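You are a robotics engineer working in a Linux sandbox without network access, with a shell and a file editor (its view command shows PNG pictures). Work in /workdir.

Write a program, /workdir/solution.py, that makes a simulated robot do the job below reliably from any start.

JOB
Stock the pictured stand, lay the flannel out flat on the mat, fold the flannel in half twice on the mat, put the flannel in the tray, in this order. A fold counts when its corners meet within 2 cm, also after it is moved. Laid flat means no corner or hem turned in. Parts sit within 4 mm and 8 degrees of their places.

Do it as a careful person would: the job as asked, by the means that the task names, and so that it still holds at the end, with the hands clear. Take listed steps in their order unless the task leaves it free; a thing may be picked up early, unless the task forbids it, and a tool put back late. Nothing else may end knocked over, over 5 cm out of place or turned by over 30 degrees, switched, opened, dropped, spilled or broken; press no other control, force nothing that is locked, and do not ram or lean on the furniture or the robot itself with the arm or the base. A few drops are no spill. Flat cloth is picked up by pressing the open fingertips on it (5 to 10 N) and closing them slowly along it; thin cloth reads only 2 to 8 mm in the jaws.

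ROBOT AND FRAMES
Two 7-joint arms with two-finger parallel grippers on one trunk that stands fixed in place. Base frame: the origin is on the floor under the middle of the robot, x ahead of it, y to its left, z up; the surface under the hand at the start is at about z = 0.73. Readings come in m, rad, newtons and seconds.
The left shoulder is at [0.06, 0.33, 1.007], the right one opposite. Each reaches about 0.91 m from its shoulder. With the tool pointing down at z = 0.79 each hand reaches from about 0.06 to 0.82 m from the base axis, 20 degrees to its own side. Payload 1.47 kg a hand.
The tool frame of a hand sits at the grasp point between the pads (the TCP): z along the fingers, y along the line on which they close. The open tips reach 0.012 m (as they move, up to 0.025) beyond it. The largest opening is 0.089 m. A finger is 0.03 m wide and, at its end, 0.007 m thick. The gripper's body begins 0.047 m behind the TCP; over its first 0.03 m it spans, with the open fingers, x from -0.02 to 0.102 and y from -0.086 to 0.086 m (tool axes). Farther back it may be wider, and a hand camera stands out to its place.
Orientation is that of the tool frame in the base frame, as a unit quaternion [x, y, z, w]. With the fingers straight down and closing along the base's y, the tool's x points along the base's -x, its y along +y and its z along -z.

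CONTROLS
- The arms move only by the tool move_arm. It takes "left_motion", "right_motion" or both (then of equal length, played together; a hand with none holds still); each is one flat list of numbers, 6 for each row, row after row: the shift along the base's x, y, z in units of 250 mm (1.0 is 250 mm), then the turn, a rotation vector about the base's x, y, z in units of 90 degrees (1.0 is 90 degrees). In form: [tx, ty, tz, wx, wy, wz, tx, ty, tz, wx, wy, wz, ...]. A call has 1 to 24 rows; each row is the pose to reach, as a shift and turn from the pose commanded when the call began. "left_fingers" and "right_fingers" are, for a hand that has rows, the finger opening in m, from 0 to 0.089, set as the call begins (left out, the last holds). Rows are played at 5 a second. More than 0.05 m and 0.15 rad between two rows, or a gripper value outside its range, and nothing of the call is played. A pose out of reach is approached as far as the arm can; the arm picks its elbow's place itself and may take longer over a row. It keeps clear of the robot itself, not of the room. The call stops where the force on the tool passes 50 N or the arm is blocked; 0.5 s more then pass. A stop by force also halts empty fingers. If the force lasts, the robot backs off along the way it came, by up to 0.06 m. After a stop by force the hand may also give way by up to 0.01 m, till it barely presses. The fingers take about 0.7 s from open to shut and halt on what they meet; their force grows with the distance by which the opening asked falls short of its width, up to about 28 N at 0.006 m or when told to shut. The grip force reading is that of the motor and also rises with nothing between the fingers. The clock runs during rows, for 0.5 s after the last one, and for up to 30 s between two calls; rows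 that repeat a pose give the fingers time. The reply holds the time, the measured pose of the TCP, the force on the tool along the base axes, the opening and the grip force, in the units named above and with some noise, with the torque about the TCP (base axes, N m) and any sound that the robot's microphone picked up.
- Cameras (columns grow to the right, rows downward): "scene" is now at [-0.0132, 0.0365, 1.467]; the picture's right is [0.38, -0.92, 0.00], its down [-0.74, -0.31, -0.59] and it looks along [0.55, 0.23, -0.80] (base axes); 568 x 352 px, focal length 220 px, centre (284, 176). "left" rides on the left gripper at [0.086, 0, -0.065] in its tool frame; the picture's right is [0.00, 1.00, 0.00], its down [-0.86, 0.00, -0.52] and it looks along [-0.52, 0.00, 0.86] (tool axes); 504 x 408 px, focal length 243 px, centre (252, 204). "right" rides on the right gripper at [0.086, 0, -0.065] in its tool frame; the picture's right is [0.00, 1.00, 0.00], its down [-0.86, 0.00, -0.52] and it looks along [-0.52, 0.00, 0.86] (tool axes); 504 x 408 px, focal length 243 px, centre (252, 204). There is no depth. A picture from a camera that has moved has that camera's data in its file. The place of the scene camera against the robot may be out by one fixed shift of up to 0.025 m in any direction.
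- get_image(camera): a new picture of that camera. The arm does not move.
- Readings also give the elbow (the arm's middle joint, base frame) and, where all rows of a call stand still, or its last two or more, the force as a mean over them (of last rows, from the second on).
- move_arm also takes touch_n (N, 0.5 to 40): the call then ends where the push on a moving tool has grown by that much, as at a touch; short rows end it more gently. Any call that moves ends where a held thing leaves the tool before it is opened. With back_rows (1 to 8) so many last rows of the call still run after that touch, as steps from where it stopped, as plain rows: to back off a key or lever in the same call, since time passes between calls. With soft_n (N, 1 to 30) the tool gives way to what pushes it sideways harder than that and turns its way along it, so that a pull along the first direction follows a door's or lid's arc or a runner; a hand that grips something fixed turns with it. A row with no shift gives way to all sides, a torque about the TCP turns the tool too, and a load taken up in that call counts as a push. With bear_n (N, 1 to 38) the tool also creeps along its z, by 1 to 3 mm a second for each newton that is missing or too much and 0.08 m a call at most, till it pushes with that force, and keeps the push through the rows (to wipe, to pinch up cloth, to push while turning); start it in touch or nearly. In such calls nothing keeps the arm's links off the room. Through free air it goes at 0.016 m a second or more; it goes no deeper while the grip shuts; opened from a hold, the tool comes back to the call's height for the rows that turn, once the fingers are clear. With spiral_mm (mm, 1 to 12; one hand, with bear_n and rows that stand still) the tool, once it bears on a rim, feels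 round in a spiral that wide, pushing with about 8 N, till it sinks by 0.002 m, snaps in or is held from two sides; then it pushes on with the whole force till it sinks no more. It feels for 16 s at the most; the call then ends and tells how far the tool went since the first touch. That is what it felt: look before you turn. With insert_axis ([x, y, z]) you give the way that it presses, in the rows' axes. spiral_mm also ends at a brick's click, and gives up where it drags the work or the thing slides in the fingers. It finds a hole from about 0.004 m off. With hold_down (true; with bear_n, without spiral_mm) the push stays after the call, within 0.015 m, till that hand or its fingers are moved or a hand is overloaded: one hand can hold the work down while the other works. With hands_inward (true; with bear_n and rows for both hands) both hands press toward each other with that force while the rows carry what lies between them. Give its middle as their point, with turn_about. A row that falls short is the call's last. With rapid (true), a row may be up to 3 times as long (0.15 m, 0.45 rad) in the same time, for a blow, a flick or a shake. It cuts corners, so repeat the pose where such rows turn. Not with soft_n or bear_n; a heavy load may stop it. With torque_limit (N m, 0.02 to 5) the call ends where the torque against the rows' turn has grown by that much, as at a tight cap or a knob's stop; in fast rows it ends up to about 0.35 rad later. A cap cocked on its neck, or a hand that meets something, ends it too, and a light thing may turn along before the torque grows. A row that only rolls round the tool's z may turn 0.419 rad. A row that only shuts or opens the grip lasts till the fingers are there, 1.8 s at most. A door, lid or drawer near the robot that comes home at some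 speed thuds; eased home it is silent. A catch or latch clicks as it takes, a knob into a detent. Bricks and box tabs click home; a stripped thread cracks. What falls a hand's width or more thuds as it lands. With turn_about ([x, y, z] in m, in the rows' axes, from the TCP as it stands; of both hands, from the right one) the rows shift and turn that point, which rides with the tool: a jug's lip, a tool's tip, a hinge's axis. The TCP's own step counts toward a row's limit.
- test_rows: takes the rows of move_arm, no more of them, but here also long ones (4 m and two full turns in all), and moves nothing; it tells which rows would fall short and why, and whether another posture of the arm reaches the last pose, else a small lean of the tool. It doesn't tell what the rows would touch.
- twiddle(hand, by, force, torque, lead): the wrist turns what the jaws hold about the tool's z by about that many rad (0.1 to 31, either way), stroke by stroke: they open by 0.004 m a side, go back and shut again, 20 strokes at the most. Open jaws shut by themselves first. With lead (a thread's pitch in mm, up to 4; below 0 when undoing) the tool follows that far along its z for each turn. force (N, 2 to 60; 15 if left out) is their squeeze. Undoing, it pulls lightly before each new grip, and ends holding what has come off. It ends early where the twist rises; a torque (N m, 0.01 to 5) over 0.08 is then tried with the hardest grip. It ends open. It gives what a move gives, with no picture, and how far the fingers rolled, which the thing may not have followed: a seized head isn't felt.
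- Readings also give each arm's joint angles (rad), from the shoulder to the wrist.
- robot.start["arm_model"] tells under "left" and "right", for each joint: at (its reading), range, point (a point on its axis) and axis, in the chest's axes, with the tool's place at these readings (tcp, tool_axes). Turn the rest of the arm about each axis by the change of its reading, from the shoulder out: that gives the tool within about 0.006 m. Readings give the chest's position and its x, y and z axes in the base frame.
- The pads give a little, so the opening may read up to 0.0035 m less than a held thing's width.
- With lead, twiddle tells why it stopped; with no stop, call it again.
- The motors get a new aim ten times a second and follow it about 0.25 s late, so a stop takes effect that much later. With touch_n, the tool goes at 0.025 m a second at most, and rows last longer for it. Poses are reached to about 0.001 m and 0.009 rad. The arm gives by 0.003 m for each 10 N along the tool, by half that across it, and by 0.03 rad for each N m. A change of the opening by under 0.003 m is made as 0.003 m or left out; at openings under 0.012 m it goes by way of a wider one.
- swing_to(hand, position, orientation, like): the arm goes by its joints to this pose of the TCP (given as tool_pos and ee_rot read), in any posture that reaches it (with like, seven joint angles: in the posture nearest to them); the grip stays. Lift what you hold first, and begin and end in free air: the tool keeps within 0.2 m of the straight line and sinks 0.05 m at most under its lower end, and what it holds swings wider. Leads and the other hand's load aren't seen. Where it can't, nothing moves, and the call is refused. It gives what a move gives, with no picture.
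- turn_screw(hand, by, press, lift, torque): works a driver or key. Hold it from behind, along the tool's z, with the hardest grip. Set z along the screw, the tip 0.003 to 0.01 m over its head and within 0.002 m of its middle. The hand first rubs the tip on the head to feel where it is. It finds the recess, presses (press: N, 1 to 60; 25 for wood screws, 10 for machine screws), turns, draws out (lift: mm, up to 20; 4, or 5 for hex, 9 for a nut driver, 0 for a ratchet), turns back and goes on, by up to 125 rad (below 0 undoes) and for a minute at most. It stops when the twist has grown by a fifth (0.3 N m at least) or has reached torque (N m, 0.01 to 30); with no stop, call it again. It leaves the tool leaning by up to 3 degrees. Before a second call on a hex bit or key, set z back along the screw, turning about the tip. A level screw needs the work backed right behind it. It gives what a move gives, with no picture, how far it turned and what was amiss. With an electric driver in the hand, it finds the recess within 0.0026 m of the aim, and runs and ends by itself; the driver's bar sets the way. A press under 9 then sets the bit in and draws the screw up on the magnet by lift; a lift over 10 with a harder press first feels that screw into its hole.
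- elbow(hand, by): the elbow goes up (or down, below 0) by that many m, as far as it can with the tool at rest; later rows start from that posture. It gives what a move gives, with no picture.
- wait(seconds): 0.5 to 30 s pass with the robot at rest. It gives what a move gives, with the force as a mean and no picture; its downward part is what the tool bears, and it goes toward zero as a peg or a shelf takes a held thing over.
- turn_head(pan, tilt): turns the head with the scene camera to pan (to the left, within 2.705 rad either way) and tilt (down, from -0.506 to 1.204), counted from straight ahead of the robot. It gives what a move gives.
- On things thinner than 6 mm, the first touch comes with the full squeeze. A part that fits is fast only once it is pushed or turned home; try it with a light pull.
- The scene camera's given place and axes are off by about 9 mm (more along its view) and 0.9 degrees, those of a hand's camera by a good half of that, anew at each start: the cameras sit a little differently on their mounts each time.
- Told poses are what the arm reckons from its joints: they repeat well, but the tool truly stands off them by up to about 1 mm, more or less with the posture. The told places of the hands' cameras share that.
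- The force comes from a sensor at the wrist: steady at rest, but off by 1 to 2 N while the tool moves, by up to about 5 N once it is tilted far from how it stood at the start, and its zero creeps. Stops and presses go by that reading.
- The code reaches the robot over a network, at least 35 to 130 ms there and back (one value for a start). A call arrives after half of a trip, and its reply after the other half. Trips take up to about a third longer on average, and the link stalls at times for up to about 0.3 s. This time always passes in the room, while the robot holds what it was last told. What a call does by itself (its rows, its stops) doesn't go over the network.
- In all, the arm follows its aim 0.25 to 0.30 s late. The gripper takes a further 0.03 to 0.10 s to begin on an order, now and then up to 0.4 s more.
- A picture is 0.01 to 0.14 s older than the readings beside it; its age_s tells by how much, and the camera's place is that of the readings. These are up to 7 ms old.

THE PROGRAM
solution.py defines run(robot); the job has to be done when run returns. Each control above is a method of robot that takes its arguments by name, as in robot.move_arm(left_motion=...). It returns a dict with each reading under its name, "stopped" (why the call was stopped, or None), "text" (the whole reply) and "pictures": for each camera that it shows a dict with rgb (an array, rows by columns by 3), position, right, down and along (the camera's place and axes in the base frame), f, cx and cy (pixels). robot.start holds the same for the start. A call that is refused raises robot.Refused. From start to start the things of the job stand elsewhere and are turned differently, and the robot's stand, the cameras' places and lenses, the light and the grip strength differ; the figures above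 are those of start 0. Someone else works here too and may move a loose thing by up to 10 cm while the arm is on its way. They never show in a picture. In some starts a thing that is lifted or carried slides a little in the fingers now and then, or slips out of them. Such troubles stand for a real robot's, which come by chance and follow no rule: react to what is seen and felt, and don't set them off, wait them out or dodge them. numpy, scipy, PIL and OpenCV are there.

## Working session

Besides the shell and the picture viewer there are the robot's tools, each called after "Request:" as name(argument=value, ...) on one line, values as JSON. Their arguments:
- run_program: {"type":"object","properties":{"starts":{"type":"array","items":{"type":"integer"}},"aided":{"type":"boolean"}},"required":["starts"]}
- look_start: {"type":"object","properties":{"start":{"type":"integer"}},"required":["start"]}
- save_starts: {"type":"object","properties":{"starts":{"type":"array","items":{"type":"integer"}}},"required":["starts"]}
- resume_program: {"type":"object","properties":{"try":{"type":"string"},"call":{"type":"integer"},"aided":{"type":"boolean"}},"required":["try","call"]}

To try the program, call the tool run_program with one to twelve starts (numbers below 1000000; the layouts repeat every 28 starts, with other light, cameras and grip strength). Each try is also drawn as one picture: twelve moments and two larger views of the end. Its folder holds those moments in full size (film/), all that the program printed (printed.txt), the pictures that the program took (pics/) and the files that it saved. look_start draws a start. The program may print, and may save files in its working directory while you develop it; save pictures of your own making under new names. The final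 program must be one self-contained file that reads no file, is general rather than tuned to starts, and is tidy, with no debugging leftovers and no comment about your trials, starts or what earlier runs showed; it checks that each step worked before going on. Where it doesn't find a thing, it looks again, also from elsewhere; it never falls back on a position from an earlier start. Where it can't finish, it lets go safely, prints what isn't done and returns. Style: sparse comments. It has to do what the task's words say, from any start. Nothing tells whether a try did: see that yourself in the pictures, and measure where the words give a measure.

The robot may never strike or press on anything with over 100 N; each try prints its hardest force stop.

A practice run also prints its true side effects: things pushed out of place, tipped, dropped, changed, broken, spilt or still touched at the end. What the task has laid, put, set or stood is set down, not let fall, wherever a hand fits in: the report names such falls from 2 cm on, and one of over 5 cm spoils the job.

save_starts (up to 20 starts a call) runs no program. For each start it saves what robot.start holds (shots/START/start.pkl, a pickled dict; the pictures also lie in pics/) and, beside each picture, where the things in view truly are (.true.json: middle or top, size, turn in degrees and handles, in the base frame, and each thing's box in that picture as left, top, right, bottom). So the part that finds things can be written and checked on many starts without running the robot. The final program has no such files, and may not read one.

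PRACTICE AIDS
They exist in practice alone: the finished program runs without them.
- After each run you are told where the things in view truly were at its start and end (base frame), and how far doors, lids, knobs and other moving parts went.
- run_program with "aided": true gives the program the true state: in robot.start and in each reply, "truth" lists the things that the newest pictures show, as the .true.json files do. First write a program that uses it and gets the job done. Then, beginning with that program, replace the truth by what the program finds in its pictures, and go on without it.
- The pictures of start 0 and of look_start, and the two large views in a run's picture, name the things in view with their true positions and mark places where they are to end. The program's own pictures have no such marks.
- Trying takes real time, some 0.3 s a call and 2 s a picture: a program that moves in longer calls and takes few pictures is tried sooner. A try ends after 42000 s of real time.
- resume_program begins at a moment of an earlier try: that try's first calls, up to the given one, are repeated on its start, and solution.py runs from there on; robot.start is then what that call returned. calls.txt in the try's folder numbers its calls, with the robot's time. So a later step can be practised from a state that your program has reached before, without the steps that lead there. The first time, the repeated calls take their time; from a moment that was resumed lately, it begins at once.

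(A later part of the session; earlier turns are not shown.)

View /workdir/view/a.png

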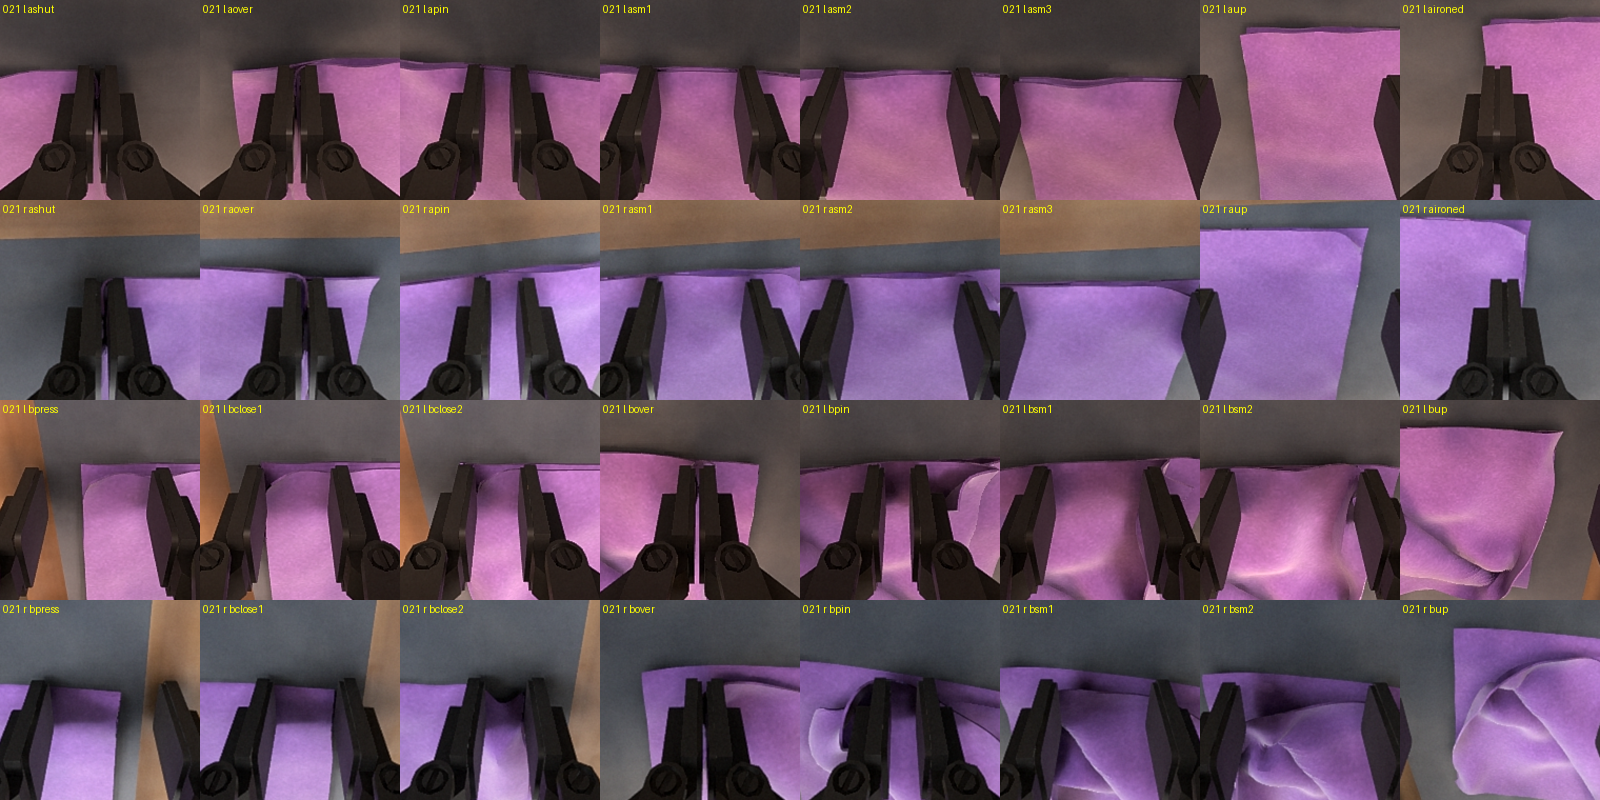

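```bash
cd /workdir
for s in 3 10 22; do grep "push_leaflet" runs/019_start$s/trace.txt | grep -v test_rows | tail -5 | cut -c1-520; echo; done; cat dev/t_plan.py
```

```text
48 travel<<genexpr><push_leaflet move_arm t=77.6 {'left_fingers': 0.0} | l [0.5802, 0.2585, 0.7851] F[0.48, 0.27, -0.12] g0.0/16.7 J[0.5, 0.4, -0.4, 2.2, 0.4, 0.4, -3.0] 
50 travel<<genexpr><push_leaflet move_arm t=82.3 {'right_fingers': 0.0} | r [0.5508, -0.0007, 0.7851] F[0.45, 0.1, -0.28] g0.0/17.7 J[0.6, 0.6, 0.1, 1.9, -0.3, 0.6, -2.2] 
51 push_leaflet<run move_arm t=84.7 {'touch_n': 6} | l [0.5996, 0.2517, 0.7847] F[0.2, 0.5, 0.2] g0.0/17.1 J[0.4, 0.4, -0.3, 2.1, 0.2, 0.4, -2.9] | r [0.5828, -0.0083, 0.7858] F[0.0, 0.0, 0.1] g0.0/17.8 J[0.5, 0.6, 0.1, 1.8, -0.3, 0.6, -2.2] ["stopped in row 9 (right hand): the force on the tool changed by as much as was asked; the commanded pose now lies on the row's line, as far along as the tool got"]
52 push_leaflet<run move_arm t=86.3 {} | l [0.5691, 0.2512, 0.8642] F[0.2, 0.5, -0.2] g0.0/17.0 J[0.5, 0.2, -0.3, 2.2, 0.1, 0.6, -2.8] | r [0.5519, -0.0078, 0.8652] F[0.1, 0.1, -0.1] g0.0/17.9 J[0.5, 0.4, 0.1, 1.9, -0.3, 0.7, -2.2] 
53 push_leaflet<run get_image left 

44 travel<<genexpr><push_leaflet move_arm t=72.8 {'left_fingers': 0.0} | l [0.7061, 0.3233, 0.7849] F[0.28, 0.44, -0.39] g0.0/22.5 J[-0.3, 0.7, 0.4, 1.7, -0.3, 0.6, 2.7] 
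46 travel<<genexpr><push_leaflet move_arm t=77.3 {'right_fingers': 0.0} | r [0.6422, 0.0717, 0.7842] F[-0.08, 0.15, -0.53] g0.0/20.6 J[0.7, 0.9, -0.1, 1.3, -0.3, 0.7, -2.0] 
47 push_leaflet<run move_arm t=80.3 {'touch_n': 6} | l [0.7195, 0.3102, 0.785] F[0.0, 0.2, 0.1] g0.0/22.8 J[-0.3, 0.8, 0.4, 1.6, -0.3, 0.7, 2.7] | r [0.6873, 0.0536, 0.7846] F[-0.4, 0.0, -0.2] g0.0/20.7 J[0.6, 1.0, -0.1, 1.1, -0.3, 0.8, -2.1] ["stopped in row 12 (right hand): the force on the tool changed by as much as was asked; the commanded pose now lies on the row's line, as far along as the tool got"]
48 push_leaflet<run move_arm t=82.1 {} | l [0.6898, 0.3103, 0.8651] F[-0.1, 0.1, -0.1] g0.0/22.6 J[-0.3, 0.5, 0.4, 1.7, -0.3, 0.7, 2.7] | r [0.6572, 0.0542, 0.8643] F[-0.3, 0.0, -0.2] g0.0/20.4 J[0.7, 0.8, -0.0, 1.3, -0.3, 0.9, -2.1] 
49 push_leaflet<run get_image left 

48 travel<<genexpr><push_leaflet move_arm t=78.7 {'left_fingers': 0.0} | l [0.6192, 0.1684, 0.7848] F[0.91, 0.17, -0.91] g0.0/20.1 J[0.6, 0.5, -0.3, 2.0, 0.2, 0.5, -2.8] 
50 travel<<genexpr><push_leaflet move_arm t=83.5 {'right_fingers': 0.0} | r [0.5816, -0.089, 0.7849] F[0.14, -0.1, 0.1] g0.0/20.9 J[0.6, 0.5, -0.1, 2.0, -0.1, 0.5, -2.4] 
51 push_leaflet<run move_arm t=86.4 {'touch_n': 6} | l [0.6426, 0.1573, 0.7858] F[0.9, 0.4, -0.5] g0.0/19.8 J[0.6, 0.6, -0.3, 1.9, 0.3, 0.5, -2.8] | r [0.6271, -0.1006, 0.7849] F[-0.2, -0.3, -0.1] g0.0/21.0 J[0.5, 0.6, -0.1, 1.8, -0.1, 0.6, -2.5] ["stopped in row 12 (right hand): the force on the tool changed by as much as was asked; the commanded pose now lies on the row's line, as far along as the tool got"]
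52 push_leaflet<run move_arm t=88.2 {} | l [0.6128, 0.1574, 0.8653] F[0.5, 0.3, -0.6] g0.0/19.8 J[0.6, 0.4, -0.4, 2.0, 0.2, 0.6, -2.7] | r [0.5967, -0.1011, 0.8651] F[-0.1, -0.1, 0.1] g0.0/20.9 J[0.5, 0.4, -0.1, 1.9, -0.1, 0.7, -2.5] 
53 push_leaflet<run get_image left 

import sys; sys.path.insert(0,'/workdir/dev')
from t_cloth import *
class Stopped(Exception): pass
def plan_only(f):
    got={}
    def take_both(pair): got['pair']=pair; return False
    f.take_both=take_both
    return got
import builtins, lib
for s in map(int, sys.argv[1:] or range(28)):
    b=bench_of(s); b.wall=b[MAT].p[1]+.6; t0=time.time(); c=Clearer(b); out=['%2d'%s]
    tray=b[TRAY]; g=c.tray_goal(tray)
    if g: out.append('tray %.3f %.2f ->th %.2f in %.3f'%(norm(g.p-tray.p),wrap(g.yaw-tray.yaw),tray_heading(g),b[MAT].inset(footprint(g)).max())); b.note(g)
    else: out.append('tray stays th %.2f in %.3f'%(tray_heading(tray),b[MAT].inset(footprint(tray)).max()))
    L=b[LEAFLET]; L=b.note(Thing(LEAFLET,L.p,turned(wrap(L.yaw,0,PI))))
    if b[MAT].inset(footprint(L)).max()>-.005:
        turn=np.clip(-L.yaw,-.3,.3); goal=shifted(L,.039*heading(L.yaw+turn/2),turn)
        P=[c.pusher(h,*(p.point([-.0855,side,-.1025]) for p in (L,goal))) for h,side in zip(HANDS,(.13,-.13))]
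        out.append('push %s'%[p and (round(p[0].yaw,1),round(float(norm(p[0].lean)),2)) for p in P]); b.note(goal)
    st=b[STAND]; intr=b[MAT].inset(st.hull()).max()
    if intr>.02: b.note(shifted(st,(0,intr),0)); out.append('stand %.3f'%intr)
    f=Folder(b); spot=f.spot(); m,psi=spot; out.append('spot %s %.2f'%(np.round(m-b[MAT].p[:2],3),psi))
    C=np.array([m+turned(psi).apply([x*SIDE/2,y*SIDE/2,0])[:2] for x,y in ((-1,1),(-1,-1),(1,-1),(1,1))])
    pair={'left':Pinch.across('left',C[0],unit(C[1]-C[0]),heading(psi),SINGLE,0),'right':Pinch.across('right',C[1],unit(C[0]-C[1]),heading(psi),SINGLE,0)}
    r,cost=f.routes(f.laying(pair,spot,.311),heading(psi)); out.append('lay %.2f'%cost)
    O=type('O',(),{}); o=O(); o.corners=C; got=plan_only(f); logs=[]
    f.fold.__func__.__globals__['print']=lambda *a: logs.append(a)
    f.first_fold(o); _,cost,drag,ps=logs[-1]; out.append('f1 %.2f d%.2f %s'%(cost,drag,ps and [round(p[2],2) for p in ps]))
    w=unit(C[0]-C[1]); o.box=np.array([C[0],C[0]-w*.17,C[3]-w*.17,C[3]])-w*drag
    f.second_fold(o); _,cost,drag,ps=logs[-1]; out.append('f2 %.2f d%.2f %s'%(cost,drag,ps and [round(p[2],2) for p in ps]))
    w=unit(C[3]-C[0]); B=o.box; o.box=np.array([B[3]-w*.17,B[2]-w*.17,B[2],B[3]])-w*drag
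    Clearer.find_tray=lambda self: self.bench[TRAY]
    f.stow(o); out.append('stow %.2f'%logs[-1][1])
    builtins.print(' | '.join(out).replace('np.float64',''),'%.0fs'%(time.time()-t0),flush=True)
```

```bash
cd /workdir && ls && wc -l src/*.py dev/*.py
```

```text
dev
pics
runs
shots
solution.py
src
start0
view
   277 src/10_core.py
   127 src/20_view.py
   327 src/25_shape.py
   112 src/28_bench.py
   410 src/30_stand.py
    97 src/40_outline.py
   120 src/45_room.py
   462 src/50_cloth.py
    83 dev/base0.py
    20 dev/corners.py
    65 dev/devtools.py
    30 dev/eval_parts.py
    23 dev/exp_c1.py
    28 dev/exp_c2.py
    48 dev/exp_cloth.py
    34 dev/exp_l1.py
    65 dev/exp_l2.py
    16 dev/exp_s2.py
    11 dev/exp_stock.py
    18 dev/exp_survey.py
    28 dev/lab.py
    37 dev/lab_a.py
    10 dev/lab_b.py
    28 dev/lab_c.py
    47 dev/lib.py
    16 dev/mont.py
    21 dev/ortho.py
     9 dev/plan_pic.py
     6 dev/pm.py
    16 dev/rooms.py
     2 dev/sub.py
    22 dev/t_cloth.py
    34 dev/t_plan.py
    10 dev/t_stand.py
    14 dev/tops.py
    46 dev/tune.py
    12 dev/zoom.py
  2731 total
```

```bash
cd /workdir && cat src/10_core.py
```

```text
"""Stocks the polishing stand, then spreads the flannel, folds it twice and lays it in the tray."""
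import copy
import itertools
from collections import namedtuple
from functools import cached_property, lru_cache

import cv2
import numpy as np
from scipy import ndimage
from scipy.optimize import least_squares
from scipy.spatial import cKDTree
from scipy.spatial.transform import Rotation as Rot

PI = np.pi
UP = np.array([0.0, 0.0, 1.0])
TABLE = 0.73
BOARD_TOP = TABLE + 0.01
TRAY_FLOOR = TABLE + 0.004
SIDE = 0.335
OPEN = 0.089
HANDS = ("left", "right")
SHOULDER = {"left": np.array([0.06, 0.33, 1.007]), "right": np.array([0.06, -0.33, 1.007])}
CAMERA_MOUNT = np.array([0.086, 0.0, -0.065])
CAMERA_AXES = np.array([[0, 1, 0], [-0.855, 0, -0.519], [-0.519, 0, 0.855]]).T
POINTING_DOWN = Rot.from_quat([0, 1, 0, 0])


class Trouble(Exception):
    """A step could not be done."""


def vec(*parts):
    return np.hstack(parts).astype(float)


def norm(v):
    return np.linalg.norm(v, axis=-1)


def unit(v):
    return np.asarray(v, float) / max(np.linalg.norm(v), 1e-9)


def heading(angle):
    return np.array([np.cos(angle), np.sin(angle)])


def angle_of(v):
    return np.arctan2(v[1], v[0])


def left_of(v):
    return np.array([-v[1], v[0]])


def wrap(angle, about=0.0, period=2 * PI):
    return (angle - about + period / 2) % period - period / 2 + about


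def turned(yaw):
    return Rot.from_rotvec(yaw * UP)


def rises(values, low, high):
    return np.clip((values - low) / (high - low), 0, 1)


def grid(*axes):
    return np.array(list(itertools.product(*axes)), float)


# ---------------------------------------------------------------- the hands

def tip_reach(gap):
    """How far the fingertips stand beyond the TCP; they swing on an arc."""
    return float(np.interp(gap, [0, 0.02, 0.035, 0.05, 0.07, OPEN], [0.0255, 0.0257, 0.025, 0.0235, 0.019, 0.012]))


def finger_points(gap, side, reach):
    return np.vstack([grid((-0.015, 0, 0.015), side * (gap / 2 + vec(0, 0.007 + 0.45 * back)), [reach - back])
                      for back in np.linspace(0, reach + 0.047, 7)])


@lru_cache(maxsize=None)
def hand_points(gap, shut_to):
    """Points all over a hand whose fingers close from one opening to another."""
    body = grid(np.linspace(-0.02, 0.02, 3), np.linspace(-0.086, 0.086, 9), (-0.047, -0.077))
    camera = grid(np.linspace(0.04, 0.102, 4), np.linspace(-0.03, 0.03, 4), (-0.047, -0.09))
    wrist = np.array([vec((0.052 if z < 0.2 else 0.06) * heading(a), -z) for a in np.arange(12) * PI / 6 for z in np.arange(0.09, 0.42, 0.04)])
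    return np.vstack([body, camera, wrist] + [finger_points(gap, side, tip_reach(shut_to)) for side in (-1, 1)])


class Pose:
    """A tool pose: place, yaw (not wrapped) and lean (the level way in which the fingers point, in rad)."""

    def __init__(self, p, yaw, lean=(0.0, 0.0)):
        self.p, self.yaw, self.lean = np.array(p, float), float(yaw), np.array(lean, float)

    @staticmethod
    def of(p, rot, near_yaw):
        z = rot.apply(UP)
        lean = unit(z[:2]) * np.arctan2(norm(z[:2]), -z[2])
        x = (Pose.tilt(lean).inv() * rot).apply([1, 0, 0])
        return Pose(p, wrap(angle_of(-x), near_yaw), lean)

    @staticmethod
    def tilt(lean):
        return Rot.from_rotvec([lean[1], -lean[0], 0.0])

    @staticmethod
    def by_point(place, yaw, lean=(0.0, 0.0), point=(0.0, 0.0, 0.0255)):
        """The pose that brings a point of the tool (the shut fingertips, if none is named) to a place."""
        pose = Pose(place, yaw, lean)
        return pose.moved(-pose.rot.apply(point))

    @cached_property
    def rot(self):
        return Pose.tilt(self.lean) * turned(self.yaw) * POINTING_DOWN

    def point(self, local):
        return self.p + self.rot.apply(local)

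    def moved(self, shift):
        return Pose(self.p + shift, self.yaw, self.lean)

    def at_height(self, z):
        return Pose(vec(self.p[:2], z), self.yaw, self.lean)

    def backed(self, distance):
        return Pose(self.point(-distance * UP), self.yaw, self.lean)

    def toward(self, other, share):
        return Pose(self.p + share * (other.p - self.p), self.yaw + share * (other.yaw - self.yaw),
                    self.lean + share * (other.lean - self.lean))


def azimuth(hand, p):
    return angle_of(np.asarray(p)[:2] - SHOULDER[hand][:2])


def wrist_slack(hand, pose):
    """How far the last joint is from its end stop, in rad; the stop is where the camera faces the shoulder."""
    turn = pose.yaw - azimuth(hand, pose.point([0, 0, -0.25]))
    return min(-0.09 - turn, turn + 6.19)


def reach_slack(hand, pose):
    """How much farther the arm could stretch, in m."""
    axis = pose.rot.apply(UP)
    flange = pose.p - 0.247 * axis - SHOULDER[hand]
    across = flange - axis * (flange @ axis)
    return 0.64 - norm(flange - 0.076 * unit(across))


def within_reach(hand, pose):
    return wrist_slack(hand, pose) > 0.3 and reach_slack(hand, pose) > 0.005


def other_hand(hand):
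    return HANDS[hand == "left"]


def apart(first, second):
    """The room between the two hands at these poses."""
    a, b = (pose.point(hand_points(0.05, 0)) for pose in (first, second))
    return cKDTree(a).query(b)[0].min()


def viewpoint(target, height, yaw, slant=0.0):
    """The pose whose camera is height above the target and sees it clear of the fingers, slant off the plumb line."""
    ahead = heading(yaw)
    eye = vec(np.asarray(target)[:2] - ahead * height * np.tan(slant), TABLE + height)
    return Pose.by_point(eye, yaw, ahead * (slant - 0.3), CAMERA_MOUNT)


class Rig:
    """The robot, with the poses last commanded and the corrections of the hand cameras' mounts."""

    def __init__(self, robot):
        self.robot, self.now, self.sounds = robot, robot.start, ""
        self.aim = {hand: self.pose(hand) for hand in HANDS}
        self.mount = {hand: np.zeros(6) for hand in HANDS}

    def pose(self, hand):
        p, wrist = np.array(self.now[hand + "_tool_pos"]), self.now[hand + "_joint angles"][6]
        near_yaw = azimuth(hand, p) - PI + (wrist if hand == "left" else -wrist)
        return Pose.of(p, Rot.from_quat(self.now[hand + "_ee_rot"]), near_yaw)

    def force(self, hand):
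        return np.array(self.now.get(hand + "_mean force", self.now[hand + "_wrist_force"]))

    def gap(self, hand):
        return self.now[hand + "_finger_gap"]

    def bumped(self):
        return "leant on" in self.now["text"] or "was blocked" in self.now["text"]

    def rows(self, hand, poses):
        start = self.aim[hand]
        back = start.rot.inv()
        return [float(x) for q in poses for x in vec((q.p - start.p) / 0.25, (q.rot * back).as_rotvec() / (PI / 2))]

    def play(self, tracks, fingers=None, **options):
        """Plays a pose a row for each hand. Returns whether all rows ran to their end."""
        count = len(next(iter(tracks.values())))
        for first in range(0, count, 24):
            part = {hand: track[first:first + 24] for hand, track in tracks.items()}
            call = {hand + "_motion": self.rows(hand, poses) for hand, poses in part.items()}
            if fingers is not None and first == 0:
                call.update({hand + "_fingers": float(np.clip(fingers, 0, OPEN)) for hand in part})
            self.now = self.robot.move_arm(**call, **options)
            self.sounds += "".join(text for text in self.now["text"].splitlines() if text.startswith("heard"))
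            whole = not self.now["stopped"] and "out of reach" not in self.now["text"]
            for hand, poses in part.items():
                rested = len(poses) > 1 and poses[-1] is poses[-2] and norm(self.force(hand)) < 2.5
                self.aim[hand] = poses[-1] if whole and not options and not rested else self.pose(hand)
            if not whole:
                return False
        return True

    def tracks(self, routes, step, rest):
        """Cuts routes (waypoints for each hand, None to stay) into rows of at most step metres."""
        tracks = {hand: [self.aim[hand]] for hand in routes}
        for goals in zip(*routes.values()):
            legs = [(track[-1], goal or track[-1]) for track, goal in zip(tracks.values(), goals)]
            size = max(max(norm(b.p - a.p) / step, np.hypot(b.yaw - a.yaw, norm(b.lean - a.lean)) / 0.13) for a, b in legs)
            count = max(1, int(np.ceil(size)))
            for track, (a, b) in zip(tracks.values(), legs):
                track += [a.toward(b, (k + 1) / count) for k in range(count)]
        return {hand: track[1:] + track[-1:] * rest for hand, track in tracks.items()}

    def move(self, routes, step=0.04, fingers=None, rest=0, **options):
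        return self.play(self.tracks(routes, step, rest), fingers, **options)

    def go(self, hand, *route, **options):
        return self.move({hand: route}, **options)

    def stay(self, hands, rows=1, fingers=None, **options):
        hands = [hands] if isinstance(hands, str) else hands
        return self.play({hand: [self.aim[hand]] * rows for hand in hands}, fingers, **options)

    def settle(self, hand, pose, step=0.02):
        """Goes to a pose and works off what the arm misses it by."""
        for _ in range(3):
            if not self.go(hand, pose, step=step, rest=2):
                return False
            there = self.pose(hand)
            if norm(there.p - pose.p) < 0.0004 and (there.rot * pose.rot.inv()).magnitude() < 0.005:
                break
        return True

    def can_play(self, routes):
        """Asks the robot whether the arms could follow these routes."""
        tracks = self.tracks(routes, 0.2, 0)
        count = len(next(iter(tracks.values())))
        picks = np.unique(np.linspace(0, count - 1, min(count, 24)).round().astype(int))
        reply = self.robot.test_rows(**{hand + "_motion": self.rows(hand, [track[k] for k in picks])
                                        for hand, track in tracks.items()})
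        return "every row is in reach" in reply["text"]

    def swing(self, hand, pose):
        """Goes to a pose in free air by the joints, ending with the elbow up."""
        sign, bearing = (-1 if hand == "left" else 1), azimuth(hand, pose.p)
        like = [sign * bearing, 0.0, 0.0, 1.8, 0.0, 1.3, -sign * (pose.yaw - bearing + PI)]
        try:
            self.now = self.robot.swing_to(hand=hand, position=pose.p.tolist(), orientation=pose.rot.as_quat().tolist(),
                                           like=[float(angle) for angle in like])
        except self.robot.Refused:
            return False
        self.aim[hand] = pose
        return self.stay(hand, 2)

    def look(self, hand):
        picture = self.robot.get_image(camera=hand)["pictures"][hand]
        return View(picture, self.mount[hand], self.gap(hand))
```

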